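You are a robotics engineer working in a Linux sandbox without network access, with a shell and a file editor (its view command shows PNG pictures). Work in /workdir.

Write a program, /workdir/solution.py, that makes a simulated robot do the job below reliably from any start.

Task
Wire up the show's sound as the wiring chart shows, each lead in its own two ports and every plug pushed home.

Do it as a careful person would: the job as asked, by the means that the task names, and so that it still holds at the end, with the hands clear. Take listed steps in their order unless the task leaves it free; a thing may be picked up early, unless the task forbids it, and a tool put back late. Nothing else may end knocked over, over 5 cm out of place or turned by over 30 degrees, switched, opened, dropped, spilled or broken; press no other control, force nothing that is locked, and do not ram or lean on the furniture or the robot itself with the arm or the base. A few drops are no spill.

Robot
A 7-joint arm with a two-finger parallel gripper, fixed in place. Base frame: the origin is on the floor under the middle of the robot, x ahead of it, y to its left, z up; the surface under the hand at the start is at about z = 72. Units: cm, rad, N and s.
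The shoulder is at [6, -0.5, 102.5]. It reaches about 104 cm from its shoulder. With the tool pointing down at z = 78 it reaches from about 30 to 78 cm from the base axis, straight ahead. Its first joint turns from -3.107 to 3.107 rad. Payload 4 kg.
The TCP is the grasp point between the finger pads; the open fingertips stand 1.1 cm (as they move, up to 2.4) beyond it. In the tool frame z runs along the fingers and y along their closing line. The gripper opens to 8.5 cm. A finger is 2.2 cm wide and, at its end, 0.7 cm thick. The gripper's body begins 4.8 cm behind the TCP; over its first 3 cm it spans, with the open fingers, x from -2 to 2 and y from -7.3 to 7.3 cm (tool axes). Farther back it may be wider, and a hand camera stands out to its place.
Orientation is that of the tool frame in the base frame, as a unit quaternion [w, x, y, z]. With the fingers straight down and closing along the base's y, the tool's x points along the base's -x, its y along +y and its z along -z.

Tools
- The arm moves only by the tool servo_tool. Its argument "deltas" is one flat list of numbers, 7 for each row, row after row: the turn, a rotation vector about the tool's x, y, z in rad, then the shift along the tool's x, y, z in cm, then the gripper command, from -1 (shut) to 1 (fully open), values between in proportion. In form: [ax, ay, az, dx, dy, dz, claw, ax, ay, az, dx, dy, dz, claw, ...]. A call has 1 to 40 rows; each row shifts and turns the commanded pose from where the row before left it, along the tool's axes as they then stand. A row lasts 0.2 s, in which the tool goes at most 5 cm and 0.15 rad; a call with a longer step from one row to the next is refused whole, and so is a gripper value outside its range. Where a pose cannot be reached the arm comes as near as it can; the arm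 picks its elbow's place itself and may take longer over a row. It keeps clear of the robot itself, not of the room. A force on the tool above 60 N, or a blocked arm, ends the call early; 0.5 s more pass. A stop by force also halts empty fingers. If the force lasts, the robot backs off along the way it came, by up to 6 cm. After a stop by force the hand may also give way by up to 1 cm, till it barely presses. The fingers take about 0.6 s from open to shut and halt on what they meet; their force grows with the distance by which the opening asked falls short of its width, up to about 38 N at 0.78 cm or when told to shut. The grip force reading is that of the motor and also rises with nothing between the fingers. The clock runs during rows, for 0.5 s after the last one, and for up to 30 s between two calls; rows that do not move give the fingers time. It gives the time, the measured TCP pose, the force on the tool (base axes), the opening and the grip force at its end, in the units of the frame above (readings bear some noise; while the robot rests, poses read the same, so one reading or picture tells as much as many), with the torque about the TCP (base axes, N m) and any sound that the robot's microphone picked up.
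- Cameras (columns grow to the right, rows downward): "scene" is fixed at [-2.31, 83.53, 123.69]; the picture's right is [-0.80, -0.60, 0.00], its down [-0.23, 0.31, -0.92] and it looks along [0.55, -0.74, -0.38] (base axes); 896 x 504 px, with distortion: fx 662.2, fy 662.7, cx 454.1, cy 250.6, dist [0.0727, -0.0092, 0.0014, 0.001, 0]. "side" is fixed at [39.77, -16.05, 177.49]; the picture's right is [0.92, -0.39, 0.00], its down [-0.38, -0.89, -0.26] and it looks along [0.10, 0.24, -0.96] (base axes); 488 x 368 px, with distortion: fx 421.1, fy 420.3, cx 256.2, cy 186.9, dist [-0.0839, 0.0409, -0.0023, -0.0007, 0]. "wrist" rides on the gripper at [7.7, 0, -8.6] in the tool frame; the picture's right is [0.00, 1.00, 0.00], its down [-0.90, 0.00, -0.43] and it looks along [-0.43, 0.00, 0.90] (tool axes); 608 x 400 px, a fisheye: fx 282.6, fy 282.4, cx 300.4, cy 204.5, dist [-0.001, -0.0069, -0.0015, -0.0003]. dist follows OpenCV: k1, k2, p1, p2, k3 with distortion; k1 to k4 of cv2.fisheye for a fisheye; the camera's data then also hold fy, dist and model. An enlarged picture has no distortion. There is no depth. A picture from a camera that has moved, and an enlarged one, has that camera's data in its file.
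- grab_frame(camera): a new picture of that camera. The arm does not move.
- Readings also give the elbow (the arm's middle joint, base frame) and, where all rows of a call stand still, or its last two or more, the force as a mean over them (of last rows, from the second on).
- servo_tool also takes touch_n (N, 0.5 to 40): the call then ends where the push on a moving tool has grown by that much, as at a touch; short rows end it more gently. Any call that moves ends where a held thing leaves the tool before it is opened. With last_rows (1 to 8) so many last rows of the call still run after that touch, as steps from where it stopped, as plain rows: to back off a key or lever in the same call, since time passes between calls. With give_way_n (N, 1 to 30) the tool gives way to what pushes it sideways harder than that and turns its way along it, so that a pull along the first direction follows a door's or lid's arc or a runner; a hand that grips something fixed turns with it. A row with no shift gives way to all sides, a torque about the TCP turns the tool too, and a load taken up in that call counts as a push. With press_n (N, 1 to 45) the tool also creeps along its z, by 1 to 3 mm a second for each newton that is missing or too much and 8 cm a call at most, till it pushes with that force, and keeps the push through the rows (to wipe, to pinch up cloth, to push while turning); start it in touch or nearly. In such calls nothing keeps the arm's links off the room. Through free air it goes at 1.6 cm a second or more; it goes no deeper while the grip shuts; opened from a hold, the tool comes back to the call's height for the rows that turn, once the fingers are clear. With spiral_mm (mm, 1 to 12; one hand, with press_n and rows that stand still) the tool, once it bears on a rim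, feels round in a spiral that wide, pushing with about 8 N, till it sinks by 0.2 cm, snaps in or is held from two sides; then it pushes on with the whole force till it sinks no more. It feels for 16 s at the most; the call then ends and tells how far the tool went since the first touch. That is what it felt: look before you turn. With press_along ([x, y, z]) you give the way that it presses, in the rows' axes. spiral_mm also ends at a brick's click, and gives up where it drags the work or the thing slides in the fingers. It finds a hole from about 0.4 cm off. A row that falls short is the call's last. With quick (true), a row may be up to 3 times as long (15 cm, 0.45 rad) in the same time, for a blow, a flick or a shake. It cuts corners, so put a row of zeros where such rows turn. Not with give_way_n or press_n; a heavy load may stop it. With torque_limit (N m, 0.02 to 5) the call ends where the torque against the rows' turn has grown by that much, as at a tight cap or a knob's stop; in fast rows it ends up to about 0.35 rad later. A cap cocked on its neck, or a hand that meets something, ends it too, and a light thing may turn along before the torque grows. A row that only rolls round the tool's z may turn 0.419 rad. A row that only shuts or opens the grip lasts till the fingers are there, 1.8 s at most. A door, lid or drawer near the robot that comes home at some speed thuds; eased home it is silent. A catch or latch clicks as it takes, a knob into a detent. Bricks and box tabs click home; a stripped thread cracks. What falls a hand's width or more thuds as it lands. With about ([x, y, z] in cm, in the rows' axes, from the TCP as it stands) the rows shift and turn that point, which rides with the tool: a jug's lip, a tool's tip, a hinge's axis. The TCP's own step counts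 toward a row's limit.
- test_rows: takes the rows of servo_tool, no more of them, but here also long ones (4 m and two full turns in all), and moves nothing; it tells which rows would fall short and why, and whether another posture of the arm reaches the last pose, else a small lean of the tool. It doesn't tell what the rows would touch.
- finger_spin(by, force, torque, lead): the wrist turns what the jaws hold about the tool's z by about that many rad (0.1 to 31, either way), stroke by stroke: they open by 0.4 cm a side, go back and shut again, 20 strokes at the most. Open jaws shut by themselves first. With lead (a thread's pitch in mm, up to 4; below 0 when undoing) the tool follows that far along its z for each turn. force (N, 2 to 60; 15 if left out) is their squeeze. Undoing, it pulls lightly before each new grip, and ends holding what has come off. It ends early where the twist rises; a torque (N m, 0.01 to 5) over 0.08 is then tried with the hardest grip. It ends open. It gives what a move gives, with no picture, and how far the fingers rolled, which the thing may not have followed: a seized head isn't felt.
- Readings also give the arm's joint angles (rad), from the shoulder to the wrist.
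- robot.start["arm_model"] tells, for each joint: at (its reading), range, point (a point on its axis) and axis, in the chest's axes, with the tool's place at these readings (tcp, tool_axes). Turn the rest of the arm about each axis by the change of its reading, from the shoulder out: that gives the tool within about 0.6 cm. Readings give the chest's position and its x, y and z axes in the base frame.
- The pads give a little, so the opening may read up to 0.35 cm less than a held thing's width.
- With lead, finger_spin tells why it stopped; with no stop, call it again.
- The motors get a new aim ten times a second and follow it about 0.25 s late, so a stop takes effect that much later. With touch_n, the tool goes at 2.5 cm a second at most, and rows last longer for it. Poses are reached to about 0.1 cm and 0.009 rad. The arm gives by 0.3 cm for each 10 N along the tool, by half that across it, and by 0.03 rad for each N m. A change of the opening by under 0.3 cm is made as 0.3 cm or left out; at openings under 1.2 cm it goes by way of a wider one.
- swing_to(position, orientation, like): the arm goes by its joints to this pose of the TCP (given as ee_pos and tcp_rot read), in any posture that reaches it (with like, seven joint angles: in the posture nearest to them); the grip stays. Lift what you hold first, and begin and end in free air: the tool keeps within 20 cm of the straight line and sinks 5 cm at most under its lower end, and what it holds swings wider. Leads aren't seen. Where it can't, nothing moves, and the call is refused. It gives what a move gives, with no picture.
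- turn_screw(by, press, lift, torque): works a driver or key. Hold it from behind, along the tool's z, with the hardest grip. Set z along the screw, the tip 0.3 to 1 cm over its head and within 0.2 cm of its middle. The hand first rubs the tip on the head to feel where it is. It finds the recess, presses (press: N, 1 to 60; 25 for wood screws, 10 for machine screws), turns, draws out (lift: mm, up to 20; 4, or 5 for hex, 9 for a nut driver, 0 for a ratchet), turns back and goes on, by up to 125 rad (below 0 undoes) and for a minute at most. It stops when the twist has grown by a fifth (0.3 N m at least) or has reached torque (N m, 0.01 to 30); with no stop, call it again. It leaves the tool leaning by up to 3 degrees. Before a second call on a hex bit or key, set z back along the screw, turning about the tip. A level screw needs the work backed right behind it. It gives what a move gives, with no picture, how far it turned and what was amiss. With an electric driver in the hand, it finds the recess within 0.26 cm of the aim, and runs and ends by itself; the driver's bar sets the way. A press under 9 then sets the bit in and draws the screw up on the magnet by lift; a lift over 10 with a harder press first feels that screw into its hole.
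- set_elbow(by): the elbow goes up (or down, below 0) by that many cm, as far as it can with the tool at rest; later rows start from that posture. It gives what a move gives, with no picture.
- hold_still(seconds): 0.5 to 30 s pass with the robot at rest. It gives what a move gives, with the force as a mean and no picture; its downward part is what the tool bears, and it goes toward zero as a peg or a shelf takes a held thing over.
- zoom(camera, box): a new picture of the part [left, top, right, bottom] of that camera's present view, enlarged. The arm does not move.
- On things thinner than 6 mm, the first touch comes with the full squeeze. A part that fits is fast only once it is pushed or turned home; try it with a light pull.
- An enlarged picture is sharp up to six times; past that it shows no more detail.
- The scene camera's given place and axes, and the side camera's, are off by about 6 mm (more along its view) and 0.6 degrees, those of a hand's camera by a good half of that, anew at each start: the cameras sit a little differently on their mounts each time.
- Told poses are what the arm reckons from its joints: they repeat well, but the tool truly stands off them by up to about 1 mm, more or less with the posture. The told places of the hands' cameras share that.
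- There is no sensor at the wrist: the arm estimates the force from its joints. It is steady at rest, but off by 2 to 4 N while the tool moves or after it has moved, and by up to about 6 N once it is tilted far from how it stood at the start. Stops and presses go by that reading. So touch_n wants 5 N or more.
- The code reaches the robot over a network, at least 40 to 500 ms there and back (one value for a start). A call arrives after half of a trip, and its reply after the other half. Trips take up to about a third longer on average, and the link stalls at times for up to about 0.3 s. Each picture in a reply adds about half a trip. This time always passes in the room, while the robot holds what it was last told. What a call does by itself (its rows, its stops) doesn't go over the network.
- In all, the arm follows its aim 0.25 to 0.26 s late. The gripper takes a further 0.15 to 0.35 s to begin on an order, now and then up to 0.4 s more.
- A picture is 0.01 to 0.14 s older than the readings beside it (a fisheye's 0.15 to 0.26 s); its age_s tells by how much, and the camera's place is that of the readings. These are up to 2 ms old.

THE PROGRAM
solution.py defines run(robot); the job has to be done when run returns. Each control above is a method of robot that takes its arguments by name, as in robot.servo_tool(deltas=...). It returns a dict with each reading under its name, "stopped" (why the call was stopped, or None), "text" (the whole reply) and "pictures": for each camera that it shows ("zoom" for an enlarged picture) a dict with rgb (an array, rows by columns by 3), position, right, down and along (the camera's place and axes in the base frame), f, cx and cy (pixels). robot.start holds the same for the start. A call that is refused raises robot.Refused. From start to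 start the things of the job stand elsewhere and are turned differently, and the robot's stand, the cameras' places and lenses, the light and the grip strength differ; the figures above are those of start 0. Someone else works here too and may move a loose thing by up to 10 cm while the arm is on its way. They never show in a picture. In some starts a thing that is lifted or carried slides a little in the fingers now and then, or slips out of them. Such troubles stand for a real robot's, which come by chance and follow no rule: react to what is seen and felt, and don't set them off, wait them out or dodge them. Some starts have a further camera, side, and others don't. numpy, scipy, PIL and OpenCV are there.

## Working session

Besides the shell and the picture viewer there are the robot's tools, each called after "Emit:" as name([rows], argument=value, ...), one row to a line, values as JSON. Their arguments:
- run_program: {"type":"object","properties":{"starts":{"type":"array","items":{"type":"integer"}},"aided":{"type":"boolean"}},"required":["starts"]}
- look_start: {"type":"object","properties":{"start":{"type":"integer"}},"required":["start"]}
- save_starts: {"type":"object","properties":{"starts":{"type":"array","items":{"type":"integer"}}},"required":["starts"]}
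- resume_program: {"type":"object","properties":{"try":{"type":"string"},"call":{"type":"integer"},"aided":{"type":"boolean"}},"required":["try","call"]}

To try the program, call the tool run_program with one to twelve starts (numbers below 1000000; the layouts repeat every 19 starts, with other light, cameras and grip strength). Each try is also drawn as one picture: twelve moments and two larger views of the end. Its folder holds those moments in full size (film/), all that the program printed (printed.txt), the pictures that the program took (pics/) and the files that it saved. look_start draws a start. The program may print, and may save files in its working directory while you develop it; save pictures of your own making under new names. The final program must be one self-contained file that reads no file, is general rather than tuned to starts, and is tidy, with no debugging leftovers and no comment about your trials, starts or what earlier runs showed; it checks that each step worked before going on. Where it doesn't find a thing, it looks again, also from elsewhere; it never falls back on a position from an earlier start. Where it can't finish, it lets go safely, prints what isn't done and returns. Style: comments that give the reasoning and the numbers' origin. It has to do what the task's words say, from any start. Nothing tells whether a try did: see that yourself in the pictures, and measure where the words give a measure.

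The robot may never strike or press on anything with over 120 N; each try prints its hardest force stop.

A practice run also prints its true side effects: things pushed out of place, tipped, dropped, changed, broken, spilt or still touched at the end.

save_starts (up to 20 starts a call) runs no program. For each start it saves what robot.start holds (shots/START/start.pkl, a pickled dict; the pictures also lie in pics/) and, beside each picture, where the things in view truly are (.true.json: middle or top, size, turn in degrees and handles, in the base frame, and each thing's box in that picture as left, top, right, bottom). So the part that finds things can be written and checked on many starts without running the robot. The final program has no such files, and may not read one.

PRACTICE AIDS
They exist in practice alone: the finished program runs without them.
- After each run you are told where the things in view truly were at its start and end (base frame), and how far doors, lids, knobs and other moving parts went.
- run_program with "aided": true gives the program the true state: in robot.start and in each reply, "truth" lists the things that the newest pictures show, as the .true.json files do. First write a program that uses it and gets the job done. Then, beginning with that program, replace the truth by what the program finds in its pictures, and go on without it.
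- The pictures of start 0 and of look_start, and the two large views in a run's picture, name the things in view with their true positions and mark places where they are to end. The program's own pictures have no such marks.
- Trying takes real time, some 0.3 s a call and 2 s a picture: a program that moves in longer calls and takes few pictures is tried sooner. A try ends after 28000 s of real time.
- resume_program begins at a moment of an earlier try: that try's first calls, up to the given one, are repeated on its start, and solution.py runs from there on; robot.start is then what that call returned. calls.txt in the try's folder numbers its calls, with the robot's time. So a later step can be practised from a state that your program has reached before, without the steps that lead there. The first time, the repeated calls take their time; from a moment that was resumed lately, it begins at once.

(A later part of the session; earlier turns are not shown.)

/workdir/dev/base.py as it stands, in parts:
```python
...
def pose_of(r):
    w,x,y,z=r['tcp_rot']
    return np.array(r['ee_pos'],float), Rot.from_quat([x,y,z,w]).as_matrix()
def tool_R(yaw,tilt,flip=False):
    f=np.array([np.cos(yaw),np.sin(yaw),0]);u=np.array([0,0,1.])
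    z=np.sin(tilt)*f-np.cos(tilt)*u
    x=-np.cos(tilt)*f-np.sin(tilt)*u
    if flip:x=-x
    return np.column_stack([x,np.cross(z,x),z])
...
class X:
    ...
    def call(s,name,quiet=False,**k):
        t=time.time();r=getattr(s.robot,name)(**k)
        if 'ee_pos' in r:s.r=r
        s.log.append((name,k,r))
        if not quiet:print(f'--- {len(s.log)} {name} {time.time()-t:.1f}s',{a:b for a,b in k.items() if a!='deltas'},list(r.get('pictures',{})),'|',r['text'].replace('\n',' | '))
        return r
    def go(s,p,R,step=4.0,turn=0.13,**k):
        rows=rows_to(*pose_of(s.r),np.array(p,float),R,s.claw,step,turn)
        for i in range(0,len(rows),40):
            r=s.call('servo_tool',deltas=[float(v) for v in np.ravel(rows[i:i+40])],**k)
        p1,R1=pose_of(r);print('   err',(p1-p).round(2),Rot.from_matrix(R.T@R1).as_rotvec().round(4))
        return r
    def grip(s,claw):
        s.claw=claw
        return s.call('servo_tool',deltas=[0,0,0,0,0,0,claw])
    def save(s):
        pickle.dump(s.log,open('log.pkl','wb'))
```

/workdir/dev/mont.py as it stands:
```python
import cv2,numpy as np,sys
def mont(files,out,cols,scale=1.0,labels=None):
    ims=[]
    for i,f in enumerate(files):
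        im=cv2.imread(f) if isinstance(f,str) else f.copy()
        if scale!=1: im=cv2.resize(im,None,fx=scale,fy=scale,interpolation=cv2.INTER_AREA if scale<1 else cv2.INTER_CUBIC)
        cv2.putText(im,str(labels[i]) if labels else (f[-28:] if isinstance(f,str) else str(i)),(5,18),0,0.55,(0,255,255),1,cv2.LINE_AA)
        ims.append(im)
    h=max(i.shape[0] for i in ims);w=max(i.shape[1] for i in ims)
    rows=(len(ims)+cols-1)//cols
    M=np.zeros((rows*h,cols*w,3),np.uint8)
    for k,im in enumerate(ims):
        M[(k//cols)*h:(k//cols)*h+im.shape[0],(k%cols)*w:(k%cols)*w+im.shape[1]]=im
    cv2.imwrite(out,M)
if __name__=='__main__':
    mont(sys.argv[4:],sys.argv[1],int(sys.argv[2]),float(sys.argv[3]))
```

View /workdir/dev/m1.png

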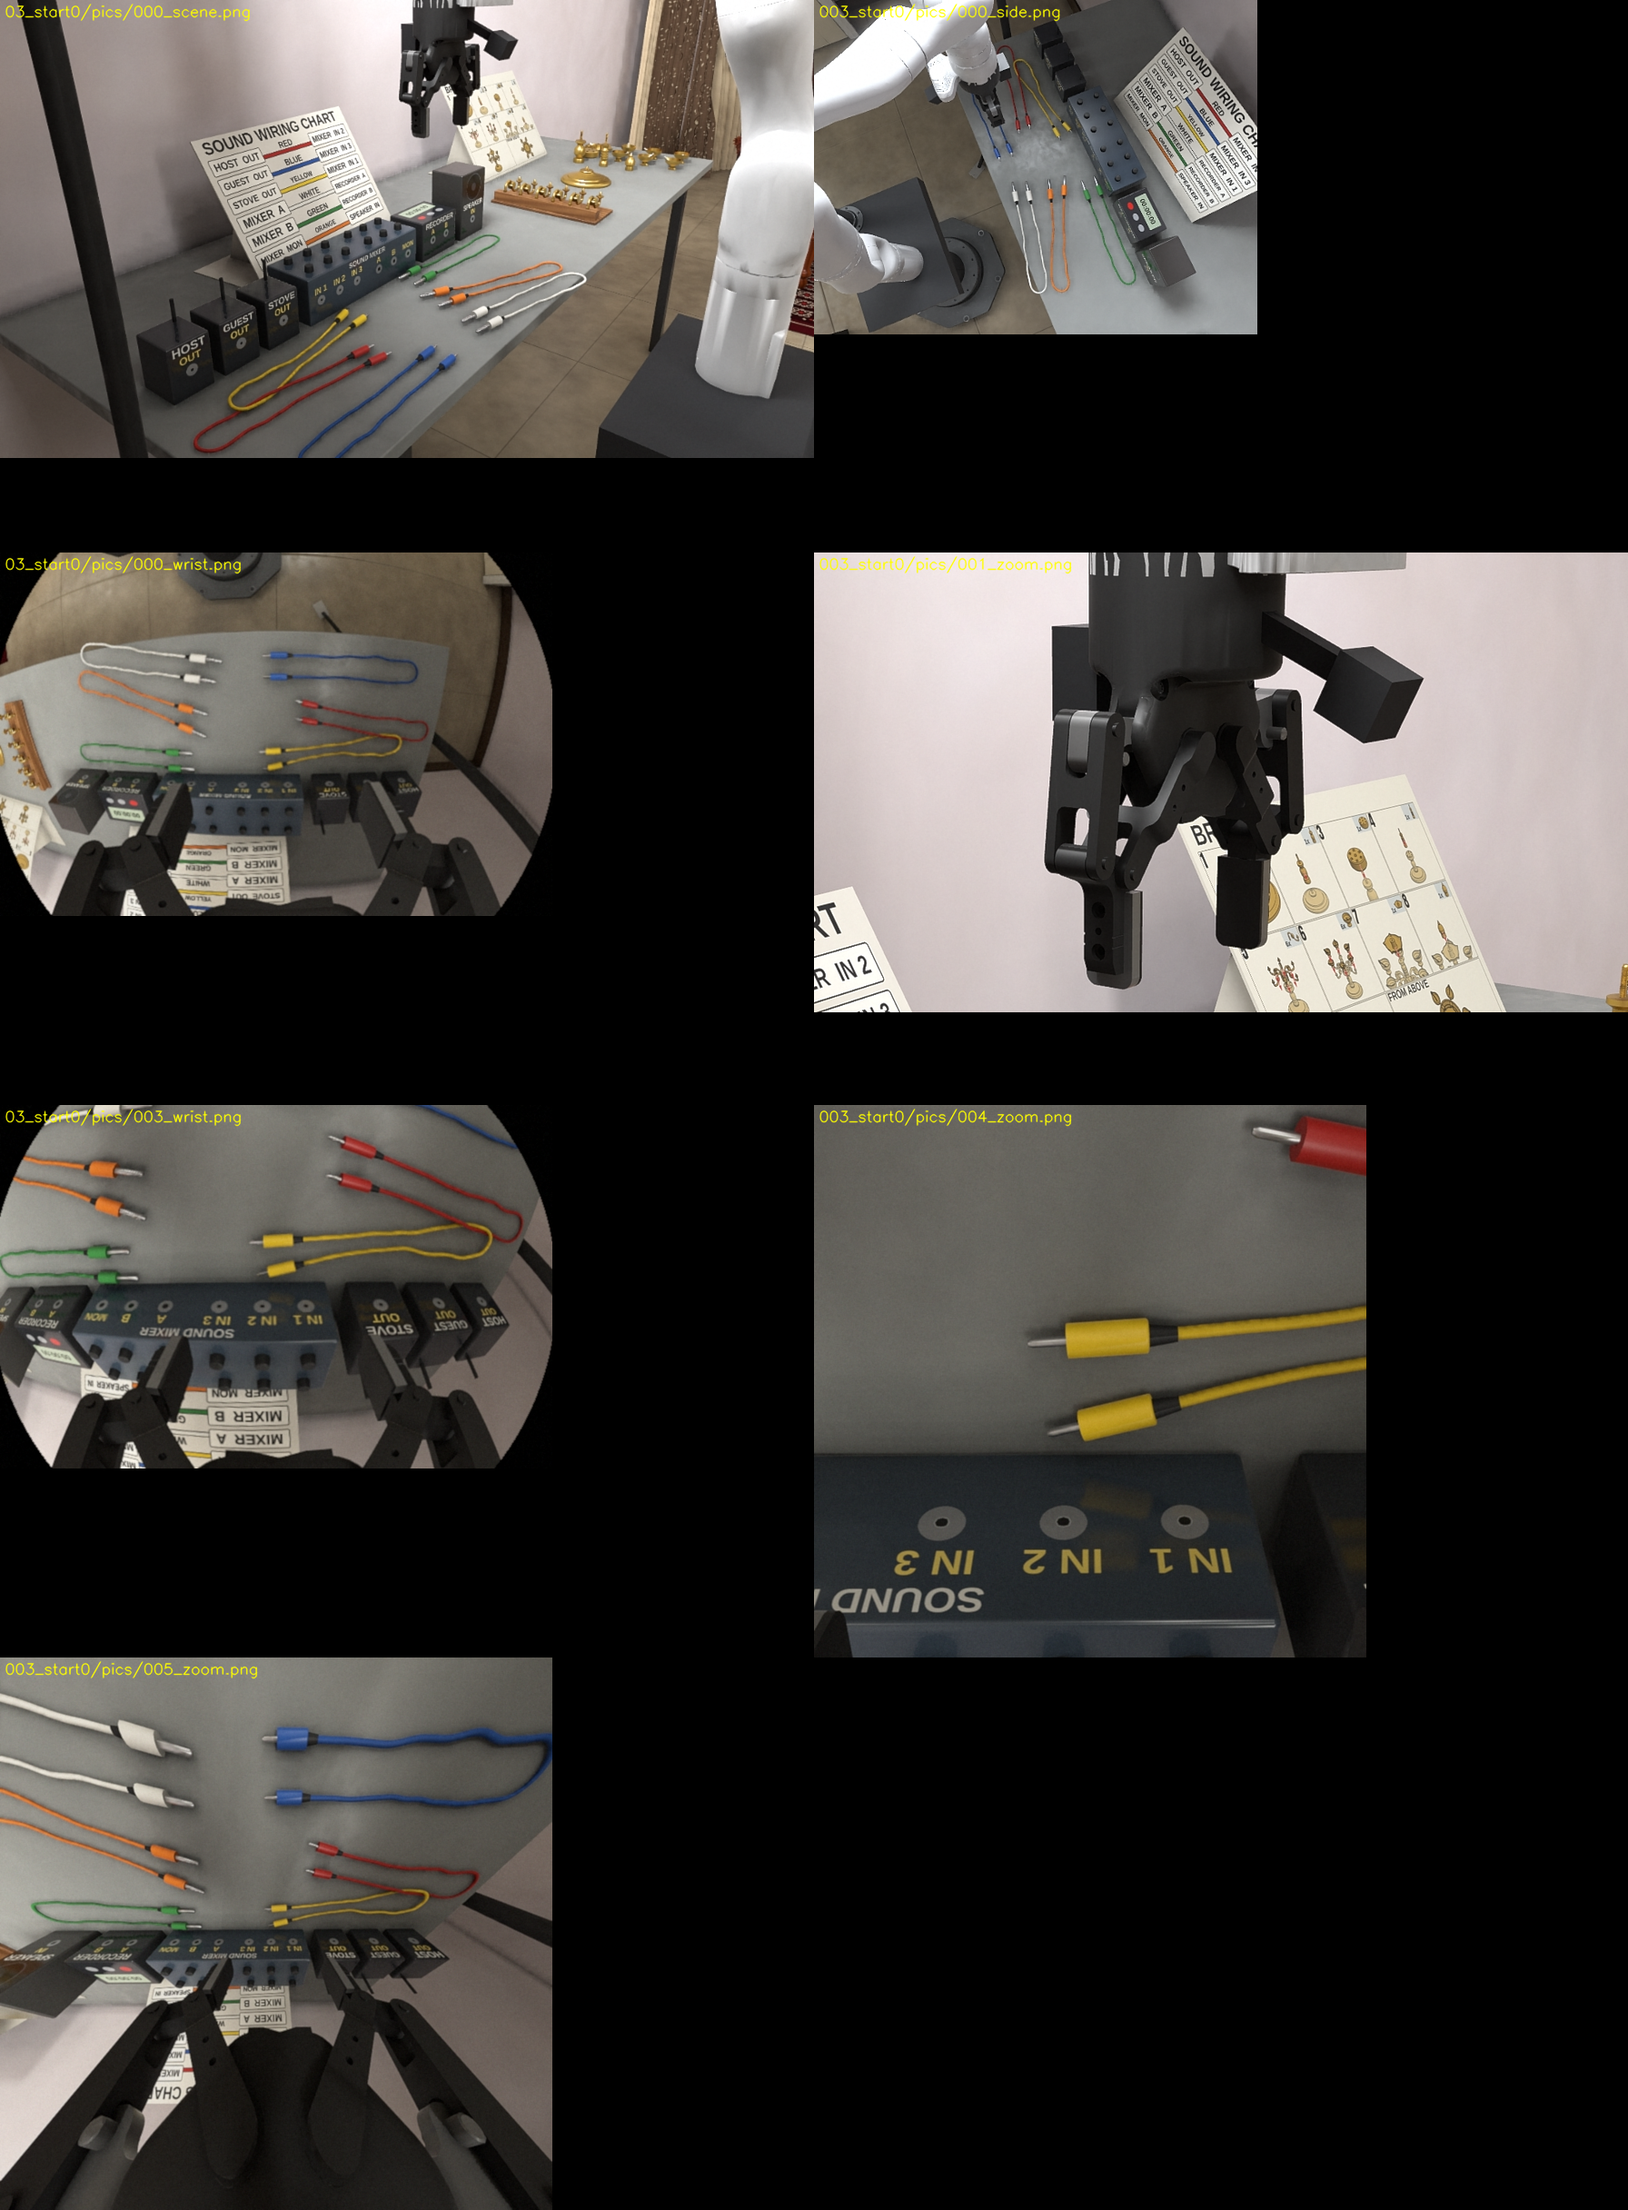

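```bash
cd /workdir; cat >> dev/base.py <<'E'
def project(c,P):
    d=np.asarray(P,float)-c['position']
    X=np.stack([d@c['right'],d@c['down'],d@c['along']],-1)
    a,b=X[...,0]/X[...,2],X[...,1]/X[...,2]
    m=c.get('model')
    if m=='fisheye':
        r=np.hypot(X[...,0],X[...,1])+1e-12;t=np.arctan2(r,X[...,2]);k=c['dist']
        td=t*(1+k[0]*t**2+k[1]*t**4+k[2]*t**6+k[3]*t**8);a,b=X[...,0]/r*td,X[...,1]/r*td
    elif m=='radial':
        k1,k2,p1,p2,k3=c['dist'];r2=a*a+b*b;g=1+k1*r2+k2*r2**2+k3*r2**3
        a,b=a*g+2*p1*a*b+p2*(r2+2*a*a),b*g+p1*(r2+2*b*b)+2*p2*a*b
    return np.stack([c['f']*a+c['cx'],c.get('fy',c['f'])*b+c['cy']],-1)
def cam_now(x,name):
    c=dict(x.robot.start['pictures'][name])
    if name=='wrist':
        p0,R0=pose_of(x.robot.start);p,R=pose_of(x.r);M=R@R0.T
        c['position']=p+M@(c['position']-p0)
        for k in('right','down','along'):c[k]=M@c[k]
    return c
def zoom_at(x,name,P,half):
    u,v=project(cam_now(x,name),P)
    return x.call('zoom',camera=name,box=[float(u-half),float(v-half),float(u+half),float(v+half)])
E
cat dev/base.py > solution.py; cat >> solution.py <<'E'
def run(robot):
    x=X(robot)
    # side-on to the scene camera
    c=robot.start['pictures']['scene']
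    az=np.arctan2(18-c['position'][1],42-c['position'][0])
    x.go([42,18,95],tool_R(az+np.pi/2,0))
    zoom_at(x,'scene',[42,18,104],110)
    x.grip(-0.72)
    zoom_at(x,'scene',[42,18,104],110)
    x.go([42,18,95],tool_R(az+np.pi,0))
    zoom_at(x,'scene',[42,18,104],110)
    x.grip(1)
    zoom_at(x,'scene',[42,18,104],110)
    for y,yaw,t in((42,0,1.0),(30,0,1.0),(18,0,1.0),(6,0,1.0),(-8,0,1.0),(-20,0,1.0),(-10,0.5,0.9),(10,0.5,0.9),(30,0.5,0.9),(35,-0.5,0.9),(15,-0.5,0.9),(-5,-0.5,0.9)):
        x.go([50,y,82],tool_R(yaw,t,True))
        x.call('zoom',camera='wrist',box=[160,10,440,200])
    x.save()
E
```

```text
(no output)
```

Emit:
run_program(starts=[0])

```text
start 0: the program ran to its end; ended at 30 s after 32 calls; force stops 0; side effects: none; picture: runs/004_start0/film.png
truly, at the start (base frame, cm): red lead middle [52.7, 39.7, 72.3]; red plug middle [48.4, 24.9, 72.6], turned 58.0 degrees; red plug middle [51.7, 25.0, 72.6], turned 168.0 degrees; blue lead middle [41.6, 34.3, 72.3]; blue plug middle [39.7, 19.3, 72.6], turned 171.0 degrees; blue plug middle [43.5, 19.2, 72.6], turned 133.0 degrees; yellow lead middle [57.7, 33.3, 72.4]; yellow plug middle [57.9, 18.3, 72.6], turned -177.0 degrees; yellow plug middle [61.4, 18.7, 72.6], turned -165.0 degrees; white lead middle [38.4, -9.6, 72.3]; white plug middle [39.9, 6.6, 72.7], turned -7.0 degrees; white plug middle [43.5, 5.2, 72.7], turned 30.0 degrees; green lead middle [59.2, -16.8, 72.3]; green plug middle [58.2, -1.0, 72.7], turned 160.0 degrees; green plug middle [62.0, -1.2, 72.7], turned 3.0 degrees; orange lead middle [45.3, -11.7, 72.3]
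truly, at the end (base frame, cm): red lead middle [52.7, 39.7, 72.3]; red plug middle [48.4, 24.9, 72.6], turned 58.0 degrees; red plug middle [51.7, 25.0, 72.6], turned 168.0 degrees; blue lead middle [41.6, 34.3, 72.3]; blue plug middle [39.7, 19.3, 72.6], turned 171.0 degrees; blue plug middle [43.5, 19.2, 72.6], turned 133.0 degrees; yellow lead middle [57.7, 33.3, 72.4]; yellow plug middle [57.9, 18.3, 72.6], turned -177.0 degrees; yellow plug middle [61.4, 18.7, 72.6], turned -165.0 degrees; white lead middle [38.4, -9.6, 72.3]; white plug middle [39.9, 6.6, 72.7], turned -7.0 degrees; white plug middle [43.5, 5.2, 72.7], turned 30.0 degrees; green lead middle [59.2, -16.8, 72.3]; green plug middle [58.2, -1.0, 72.7], turned 160.0 degrees; green plug middle [62.0, -1.2, 72.7], turned 3.0 degrees; orange lead middle [45.3, -11.7, 72.3]
- 26 zoom 1.5s {'camera': 'wrist', 'box': [160, 10, 440, 200]} ['zoom'] | 1.61 times; it has an f, cx and cy of its own
--- 27 servo_tool 1.1s {} [] | clock: 26.0 | ee_pos: [41.42, 18.25, 93.76] | tcp_rot: [-0.007, 0.755, -0.655, 0.043] | wrist_force: [0.3, -0.5, -0.6] | moment: [-0.12, 0.18, -0.14] | opening: 8.51 | grip_force: 0.1 | joint angles: [-0.161, 1.368, -2.075, 1.85, 1.279, 2.042, 3.067] | elbow: [46.3, -8.01, 111.49] | out of reach, approached as far as the arm can: row 1 (row 1: joint 6, 7 at its end (1 is at the shoulder); short by 2.0 cm and 0.105 rad) | joints allow a turn about the tool's z of: [6.283, 0.0] | chest position: [-0.01, 0.01, 102.49] | chest axes: [[1.0, 0.0, 0.0], [0.0, 1.0, 0.0], [0.0, 0.0, 1.0]]
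   err [ -8.58 -16.75  11.76] [-0.381  -0.7503  0.8739]
--- 28 zoom 1.4s {'camera': 'wrist', 'box': [160, 10, 440, 200]} ['zoom'] | 1.61 times; it has an f, cx and cy of its own
--- 29 servo_tool 0.8s {} [] | clock: 27.5 | ee_pos: [41.42, 18.26, 93.62] | tcp_rot: [-0.006, 0.757, -0.651, 0.05] | wrist_force: [-0.5, -0.8, -1.1] | moment: [-0.05, 0.0, -0.14] | opening: 8.51 | grip_force: 0.1 | joint angles: [-0.154, 1.365, -2.066, 1.855, 1.285, 2.046, 3.067] | elbow: [46.39, -7.69, 111.62] | out of reach, approached as far as the arm can: row 1 (row 1: joint 6, 7 at its end (1 is at the shoulder); short by 1.4 cm and 0.105 rad) | joints allow a turn about the tool's z of: [6.283, 0.0] | chest position: [-0.01, 0.01, 102.49] | chest axes: [[1.0, 0.0, 0.0], [0.0, 1.0, 0.0], [0.0, 0.0, 1.0]]
   err [-8.58  3.26 11.62] [-0.3752 -0.737   0.8655]
--- 30 zoom 1.2s {'camera': 'wrist', 'box': [160, 10, 440, 200]} ['zoom'] | 1.61 times; it has an f, cx and cy of its own
--- 31 servo_tool 1.0s {} [] | clock: 29.0 | ee_pos: [41.4, 18.11, 93.52] | tcp_rot: [-0.006, 0.757, -0.651, 0.055] | wrist_force: [1.1, 0.1, -1.0] | moment: [-0.09, 0.2, -0.03] | opening: 8.51 | grip_force: 0.1 | joint angles: [-0.154, 1.363, -2.061, 1.861, 1.286, 2.047, 3.063] | elbow: [46.4, -7.71, 111.7] | out of reach, approached as far as the arm can: row 1 (row 1: joint 6, 7 at its end (1 is at the shoulder); short by 2.5 cm and 0.105 rad) | joints allow a turn about the tool's z of: [6.283, 0.0] | chest position: [-0.01, 0.01, 102.49] | chest axes: [[1.0, 0.0, 0.0], [0.0, 1.0, 0.0], [0.0, 0.0, 1.0]]
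   err [-8.6  23.11 11.52] [-0.3724 -0.7271  0.8658]
--- 32 zoom 1.5s {'camera': 'wrist', 'box': [160, 10, 440, 200]} ['zoom'] | 1.61 times; it has an f, cx and cy of its own
```

```bash
cd /workdir; ls runs/004_start0/pics | grep png | head -12; grep -E "^--- (1|5|7) " runs/004_start0/printed.txt | cut -c1-420; cat > dev/handview.py <<'E'
import sys;sys.path.insert(0,'dev')
from base import *
from mont import mont
L=pickle.load(open('runs/004_start0/log.pkl','rb'))
ims=[];last=None
for n,k,r in L[:8]:
    if 'ee_pos' in r:last=r
    if n=='zoom':
        c=r['pictures']['zoom'];p,R=pose_of(last)
        # rectify on the tool plane that faces the camera
        a=0 if abs(R[:,1]@c['along'])>abs(R[:,0]@c['along']) else 1
        s=20;u,v=np.meshgrid(np.arange(-12*s,12*s)/s,np.arange(-24*s,4*s)/s)
        P=p+u[...,None]*R[:,a]+v[...,None]*R[:,2]
        m=project(c,P).astype(np.float32);im=cv2.remap(c['rgb'][...,::-1],m[...,0],m[...,1],cv2.INTER_LINEAR)
        im=(255*(im/255.)**0.6).astype(np.uint8)
        for g in range(-12,13,2):cv2.line(im,((g+12)*s,0),((g+12)*s,999),(0,0,255) if g==0 else (0,160,0),1);cv2.putText(im,str(g),((g+12)*s+2,550),0,.4,(255,0,0))
        for g in range(-24,5,2):cv2.line(im,(0,(g+24)*s),(999,(g+24)*s),(0,0,255) if g==0 else (0,160,0),1);cv2.putText(im,str(g),(2,(g+24)*s-2),0,.4,(255,0,0))
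        ims.append(im);print(a,last['opening'],R.T@c['along'])
mont(ims,'dev/m1.png',4)
E
python3 dev/handview.py
```

```text
000_scene.png
000_side.png
000_wrist.png
002_zoom.png
004_zoom.png
007_zoom.png
009_zoom.png
011_zoom.png
014_zoom.png
016_zoom.png
018_zoom.png
020_zoom.png
--- 1 servo_tool 1.5s {} [] | clock: 1.8 | ee_pos: [42.0, 17.9, 94.97] | tcp_rot: [0.0, -0.291, 0.957, 0.001] | wrist_force: [1.6, -0.6, -1.1] | moment: [-0.02, 0.31, -0.1] | opening: 8.51 | grip_force: 0.1 | joint angles: [-0.047, 0.414, -0.696, 1.778, 0.298, 1.058, 2.978] | elbow: [22.5, -1.51, 141.22] | joints allow a turn about the tool's z of: [6.283, -1.047] | chest position: [-0.01, 0.01, 102.49] | chest axes:
--- 5 servo_tool 1.9s {} [] | clock: 7.8 | ee_pos: [41.9, 18.03, 94.95] | tcp_rot: [0.001, 0.73, -0.683, -0.001] | wrist_force: [0.7, 0.0, -0.5] | moment: [-0.13, 0.04, -0.03] | opening: 1.15 | grip_force: 0.1 | joint angles: [-0.188, 1.382, -2.115, 1.772, 1.241, 2.051, 3.061] | elbow: [46.2, -9.19, 110.9] | out of reach, approached as far as the arm can: row 10 (row 10: joint 6, 7 at its end (1 is at the shoulder); 
--- 7 servo_tool 1.4s {} [] | clock: 10.1 | ee_pos: [41.88, 18.04, 94.96] | tcp_rot: [0.001, 0.73, -0.683, -0.001] | wrist_force: [0.8, -0.3, -1.7] | mean force: [0.65, -0.14, -1.51] | moment: [-0.04, 0.21, 0.05] | opening: 8.51 | grip_force: 0.1 | joint angles: [-0.19, 1.381, -2.114, 1.773, 1.241, 2.047, 3.061] | elbow: [46.21, -9.32, 111.0] | joints allow a turn about the tool's z of: [6.283, 0.0] | chest position:
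0 8.51 [-0.04672775 -0.92405719  0.37946023]
0 1.15 [-0.04265437 -0.92425501  0.37945821]
1 1.15 [ 0.77604587 -0.5036195   0.37970443]
1 8.51 [ 0.77604587 -0.5036195   0.37970443]
```

View /workdir/dev/m1.png

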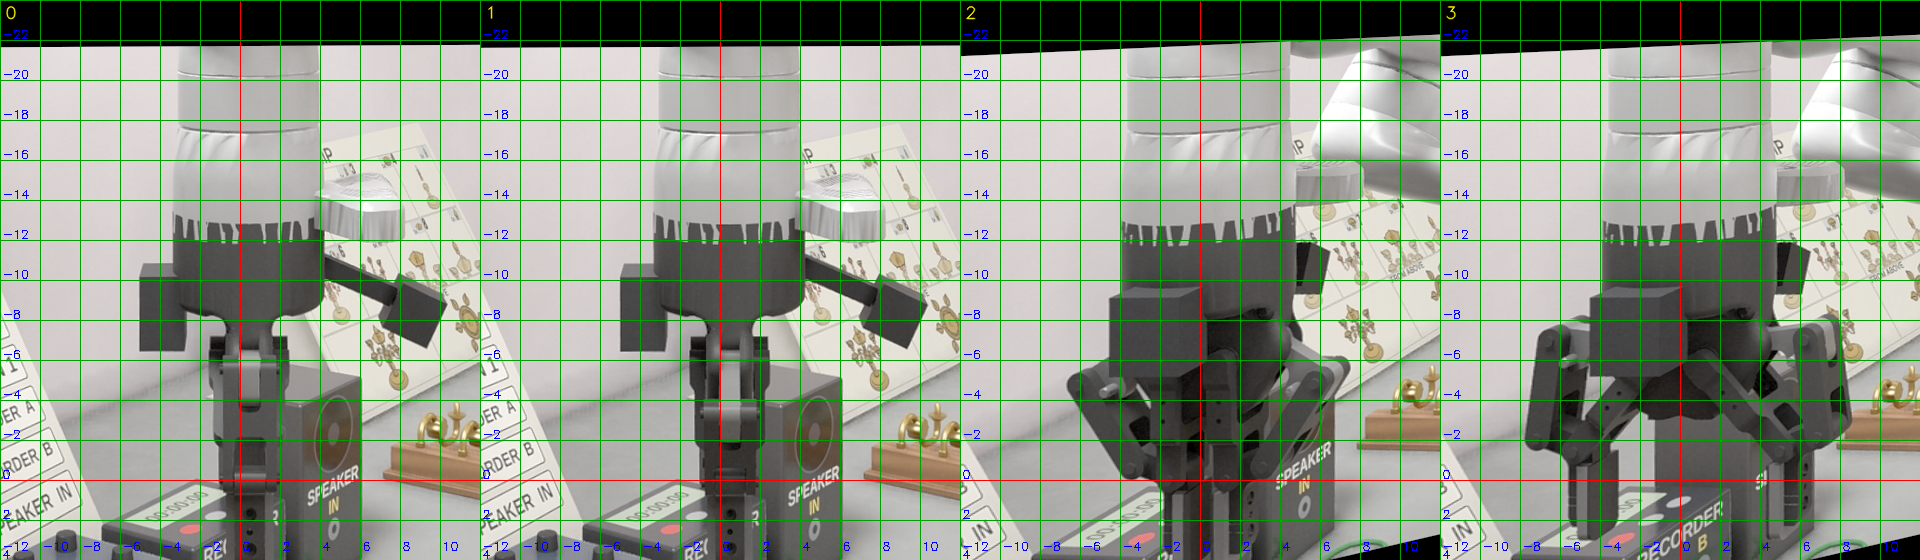

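```bash
cd /workdir; cat >> dev/base.py <<'E'
def quat(R):
    x,y,z,w=Rot.from_matrix(R).as_quat();return [float(w),float(x),float(y),float(z)]
class Kin:
    def __init__(s,start):
        m=start['arm_model'];A=np.array(start['chest axes']).T;o=np.array(start['chest position'])
        s.at=np.array(m['at']);s.rng=np.array(m['range']);s.pt=np.array(m['point'])@A.T+o;s.ax=np.array(m['axis'])@A.T
        s.ax/=np.linalg.norm(s.ax,axis=1)[:,None]
        s.p0,s.R0=pose_of(start)
    def fk(s,q):
        R=np.eye(3);t=np.zeros(3);P=[];A=[]
        Ms=Rot.from_rotvec(s.ax*(q-s.at)[:,None]).as_matrix()
        for i in range(7):
            P.append(R@s.pt[i]+t);A.append(R@s.ax[i])
            t=t+R@(s.pt[i]-Ms[i]@s.pt[i]);R=R@Ms[i]
        return R@s.p0+t,R@s.R0,np.array(P),np.array(A)
    def ik(s,p,R,q0,margin=0.1):
        q=np.array(q0,float)
        for it in range(80):
            p1,R1,P,A=s.fk(q)
            e=np.r_[(p-p1)/30,Rot.from_matrix(R@R1.T).as_rotvec()]
            if np.linalg.norm(e)<1e-3 and it>15:break
            J=np.vstack([np.cross(A,p1-P).T/30,A.T])
            Ji=J.T@np.linalg.inv(J@J.T+0.003*np.eye(6))
            g=np.zeros(7);g[2]=-0.3*q[2]*(it<12)
            dq=Ji@e+g-Ji@(J@g);q=np.clip(q+dq*min(1,0.4/np.abs(dq).max()),s.rng[:,0]+margin,s.rng[:,1]-margin)
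        return q,np.linalg.norm(e)
    def seed(s,p):
        return np.array([np.arctan2(p[1],p[0]-6),0.5,0,1.6,0,0.9,0])
E
cat dev/base.py > solution.py; cat >> solution.py <<'E'
def run(robot):
    x=X(robot);K=Kin(robot.start)
    p=np.array([48,20,95.]);R=tool_R(0,0.6,True)
    q,e=K.ik(p,R,K.seed(p));print(q,e)
    x.call('swing_to',position=p.tolist(),orientation=quat(R),like=q.tolist())
    for y,yaw,t in ((42,0,1.0),(30,0,1.0),(18,0,1.0),(6,0,1.0),(-8,0,1.0),(-20,0,1.0),(-15,0.5,0.9),(5,0.5,0.9),(25,0.5,0.9),(45,-0.5,0.9),(25,-0.5,0.9),(5,-0.5,0.9)):
        x.go([52,y,80],tool_R(yaw,t,True))
        x.call('zoom',camera='wrist',box=[160,10,440,200])
    for y in (40,10,-15):
        x.go([52,y,100],tool_R(0,0.44,True))
        x.call('zoom',camera='wrist',box=[140,40,460,360])
    x.save()
E
cat > dev/show.py <<'E'
import sys,glob;sys.path.insert(0,'dev')
from mont import mont
d=sys.argv[1];f=sorted(glob.glob(d+'/pics/*zoom.png'))
a=int(sys.argv[2]) if len(sys.argv)>2 else 0;b=int(sys.argv[3]) if len(sys.argv)>3 else 999
f=[g for g in f if a<=int(g.split('/')[-1].split('_')[0])<=b]
cols=int(sys.argv[4]) if len(sys.argv)>4 else 4
mont(f,'dev/m1.png',cols,float(sys.argv[5]) if len(sys.argv)>5 else 0.7,[g.split('/')[-1][:-9] for g in f])
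E
```

```text
(no output)
```

Emit:
run_program(starts=[0])

```text
start 0: the program ran to its end; ended at 57 s after 31 calls; force stops 0; side effects: none; picture: runs/005_start0/film.png
truly, at the start (base frame, cm): red lead middle [52.7, 39.7, 72.3]; red plug middle [48.4, 24.9, 72.6], turned 58.0 degrees; red plug middle [51.7, 25.0, 72.6], turned 168.0 degrees; blue lead middle [41.6, 34.3, 72.3]; blue plug middle [39.7, 19.3, 72.6], turned 171.0 degrees; blue plug middle [43.5, 19.2, 72.6], turned 133.0 degrees; yellow lead middle [57.7, 33.3, 72.4]; yellow plug middle [57.9, 18.3, 72.6], turned -177.0 degrees; yellow plug middle [61.4, 18.7, 72.6], turned -165.0 degrees; white lead middle [38.4, -9.6, 72.3]; white plug middle [39.9, 6.6, 72.7], turned -7.0 degrees; white plug middle [43.5, 5.2, 72.7], turned 30.0 degrees; green lead middle [59.2, -16.8, 72.3]; green plug middle [58.2, -1.0, 72.7], turned 160.0 degrees; green plug middle [62.0, -1.2, 72.7], turned 3.0 degrees; orange lead middle [45.3, -11.7, 72.3]
truly, at the end (base frame, cm): red lead middle [52.7, 39.7, 72.3]; red plug middle [48.4, 24.9, 72.6], turned 58.0 degrees; red plug middle [51.7, 25.0, 72.6], turned 168.0 degrees; blue lead middle [41.6, 34.3, 72.3]; blue plug middle [39.7, 19.3, 72.6], turned 171.0 degrees; blue plug middle [43.5, 19.2, 72.6], turned 133.0 degrees; yellow lead middle [57.7, 33.3, 72.4]; yellow plug middle [57.9, 18.3, 72.6], turned -177.0 degrees; yellow plug middle [61.4, 18.7, 72.6], turned -165.0 degrees; white lead middle [38.4, -9.6, 72.3]; white plug middle [39.9, 6.6, 72.7], turned -7.0 degrees; white plug middle [43.5, 5.2, 72.7], turned 30.0 degrees; green lead middle [59.2, -16.8, 72.3]; green plug middle [58.2, -1.0, 72.7], turned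 160.0 degrees; green plug middle [62.0, -1.2, 72.7], turned 3.0 degrees; orange lead middle [45.3, -11.7, 72.3]
st_force: [0.7, -3.6, -2.3] | moment: [0.14, -0.13, 0.25] | opening: 8.51 | grip_force: 0.0 | joint angles: [-0.04, 1.131, -0.913, 2.327, -1.117, -1.635, 0.337] | elbow: [43.81, -2.3, 120.89] | joints allow a turn about the tool's z of: [3.491, -2.967] | chest position: [-0.01, 0.01, 102.49] | chest axes: [[1.0, 0.0, 0.0], [0.0, 1.0, 0.0], [0.0, 0.0, 1.0]]
   err [-0.11  0.09  0.08] [-0.0034 -0.0083 -0.0042]
--- 25 zoom 1.4s {'camera': 'wrist', 'box': [160, 10, 440, 200]} ['zoom'] | 1.61 times; it has an f, cx and cy of its own
--- 26 servo_tool 3.1s {} [] | clock: 50.2 | ee_pos: [52.07, 39.97, 99.93] | tcp_rot: [0.001, 0.976, -0.002, 0.218] | wrist_force: [0.3, -1.9, -0.8] | moment: [0.15, 0.02, 0.09] | opening: 8.51 | grip_force: 0.0 | joint angles: [0.29, 0.948, -1.382, 1.325, -1.778, -1.562, 1.581] | elbow: [38.69, 8.59, 127.61] | joints allow a turn about the tool's z of: [4.887, -1.396] | chest position: [-0.01, 0.01, 102.49] | chest axes: [[1.0, 0.0, 0.0], [0.0, 1.0, 0.0], [0.0, 0.0, 1.0]]
   err [ 0.07 -0.03 -0.07] [-0.0028 -0.0005  0.0035]
--- 27 zoom 1.8s {'camera': 'wrist', 'box': [140, 40, 460, 360]} ['zoom'] | 1.45 times; it has an f, cx and cy of its own
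--- 28 servo_tool 2.8s {} [] | clock: 53.9 | ee_pos: [51.99, 10.01, 100.05] | tcp_rot: [0.0, 0.976, -0.001, 0.22] | wrist_force: [0.8, -2.6, -2.6] | moment: [0.21, -0.02, 0.24] | opening: 8.51 | grip_force: 0.0 | joint angles: [-0.646, 0.885, -1.768, 1.909, -1.843, -1.4, 1.778] | elbow: [30.91, -20.4, 129.59] | joints allow a turn about the tool's z of: [5.585, -1.222] | chest position: [-0.01, 0.01, 102.49] | chest axes: [[1.0, 0.0, 0.0], [0.0, 1.0, 0.0], [0.0, 0.0, 1.0]]
   err [-0.01  0.01  0.05] [-0.0004  0.0034  0.002 ]
--- 29 zoom 1.3s {'camera': 'wrist', 'box': [140, 40, 460, 360]} ['zoom'] | 1.45 times; it has an f, cx and cy of its own
--- 30 servo_tool 2.0s {} [] | clock: 56.6 | ee_pos: [52.02, -14.97, 100.04] | tcp_rot: [0.0, 0.976, 0.001, 0.217] | wrist_force: [0.9, -1.1, -0.1] | moment: [0.02, 0.27, -0.12] | opening: 8.51 | grip_force: 0.1 | joint angles: [-1.241, 1.134, -1.962, 1.854, -1.812, -1.464, 2.398] | elbow: [17.0, -36.31, 120.79] | joints allow a turn about the tool's z of: [6.283, -0.698] | chest position: [-0.01, 0.01, 102.49] | chest axes: [[1.0, -0.0001, 0.0], [0.0001, 1.0, 0.0], [0.0, 0.0, 1.0]]
   err [0.02 0.03 0.04] [ 0.0004 -0.0024 -0.002 ]
--- 31 zoom 1.5s {'camera': 'wrist', 'box': [140, 40, 460, 360]} ['zoom'] | 1.45 times; it has an f, cx and cy of its own
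```

```bash
cd /workdir; grep -E "err|swing|reach" runs/005_start0/printed.txt | cut -c1-330; python3 dev/show.py runs/005_start0
```

```text
--- 1 swing_to 9.7s {'position': [48.0, 20.0, 95.0], 'orientation': [0.0, 0.955336489125606, 0.0, 0.2955202066613396], 'like': [0.8240428717928951, 0.23863910914544975, 0.17189086752027016, 2.146455261874792, 0.886444426062465, 0.4128236599039377, -1.4299239298317377]} [] | clock: 12.3 | ee_pos: [48.05, 19.96, 95.03] | tcp_rot: 
   err [-0.09  0.14 -0.03] [-0.0011 -0.0011  0.0062]
   err [ 0.06 -0.08  0.09] [ 0.0046  0.0016 -0.0043]
   err [-0.02  0.08  0.  ] [ 0.0002  0.0016 -0.0045]
--- 8 servo_tool 5.8s {} [] | clock: 26.6 | ee_pos: [51.99, 11.63, 79.98] | tcp_rot: [0.002, 0.878, 0.0, 0.478] | wrist_force: [-0.2, -4.2, -1.3] | moment: [0.09, -0.2, 0.3] | opening: 8.51 | grip_force: 0.1 | joint angles: [0.049, 1.143, -0.646, 2.529, -0.576, -1.639, 0.325] | elbow: [44.11, 1.18, 120.31] | out of reach, approa
   err [-0.01  5.63 -0.02] [-0.0035 -0.0029 -0.0019]
--- 10 servo_tool 1.7s {} [] | clock: 28.9 | ee_pos: [51.98, 11.25, 79.97] | tcp_rot: [0.0, 0.878, -0.002, 0.478] | wrist_force: [-0.5, -2.7, -2.0] | moment: [0.02, -0.35, 0.19] | opening: 8.51 | grip_force: 0.1 | joint angles: [-0.119, 1.306, -0.888, 2.529, -0.559, -1.803, 0.565] | elbow: [46.12, -5.59, 114.0] | out of reach, a
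   err [-0.02 19.25 -0.03] [-0.0019 -0.0029  0.0035]
--- 12 servo_tool 2.4s {} [] | clock: 32.2 | ee_pos: [52.24, 10.4, 79.93] | tcp_rot: [0.003, 0.88, -0.004, 0.475] | wrist_force: [-2.1, -1.7, -2.0] | moment: [-0.01, -0.53, 0.22] | opening: 8.51 | grip_force: 0.0 | joint angles: [-0.318, 1.646, -1.257, 2.527, -0.449, -2.046, 1.058] | elbow: [45.6, -14.12, 99.89] | out of reach, 
   err [ 0.24 30.4  -0.07] [-0.0091 -0.0101  0.0041]
--- 14 servo_tool 1.2s {} [] | clock: 33.8 | ee_pos: [52.32, 10.1, 79.92] | tcp_rot: [0.002, 0.881, -0.003, 0.474] | wrist_force: [-1.7, -2.2, -3.1] | moment: [0.04, -0.61, 0.13] | opening: 8.51 | grip_force: 0.0 | joint angles: [-0.34, 1.672, -1.281, 2.529, -0.431, -2.049, 1.103] | elbow: [45.21, -14.92, 98.9] | out of reach, a
   err [ 0.32 25.1  -0.08] [-0.4112  0.0852  0.2972]
--- 16 servo_tool 1.2s {} [] | clock: 35.4 | ee_pos: [52.42, 10.01, 79.84] | tcp_rot: [0.0, 0.88, 0.001, 0.474] | wrist_force: [-2.0, -2.5, -1.2] | moment: [0.05, -0.37, 0.16] | opening: 8.51 | grip_force: 0.1 | joint angles: [-0.356, 1.689, -1.293, 2.531, -0.412, -2.046, 1.14] | elbow: [44.9, -15.5, 98.11] | out of reach, appro
   err [ 0.42  5.01 -0.16] [-0.4042  0.0861  0.2916]
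   err [-0.03  0.1   0.01] [-0.0056 -0.0005 -0.0007]
   err [-0.09 -0.03  0.02] [-0.0012  0.0039 -0.002 ]
   err [ 0.15 -0.03 -0.1 ] [0.0121 0.0001 0.0017]
   err [-0.11  0.09  0.08] [-0.0034 -0.0083 -0.0042]
   err [ 0.07 -0.03 -0.07] [-0.0028 -0.0005  0.0035]
   err [-0.01  0.01  0.05] [-0.0004  0.0034  0.002 ]
   err [0.02 0.03 0.04] [ 0.0004 -0.0024 -0.002 ]
```

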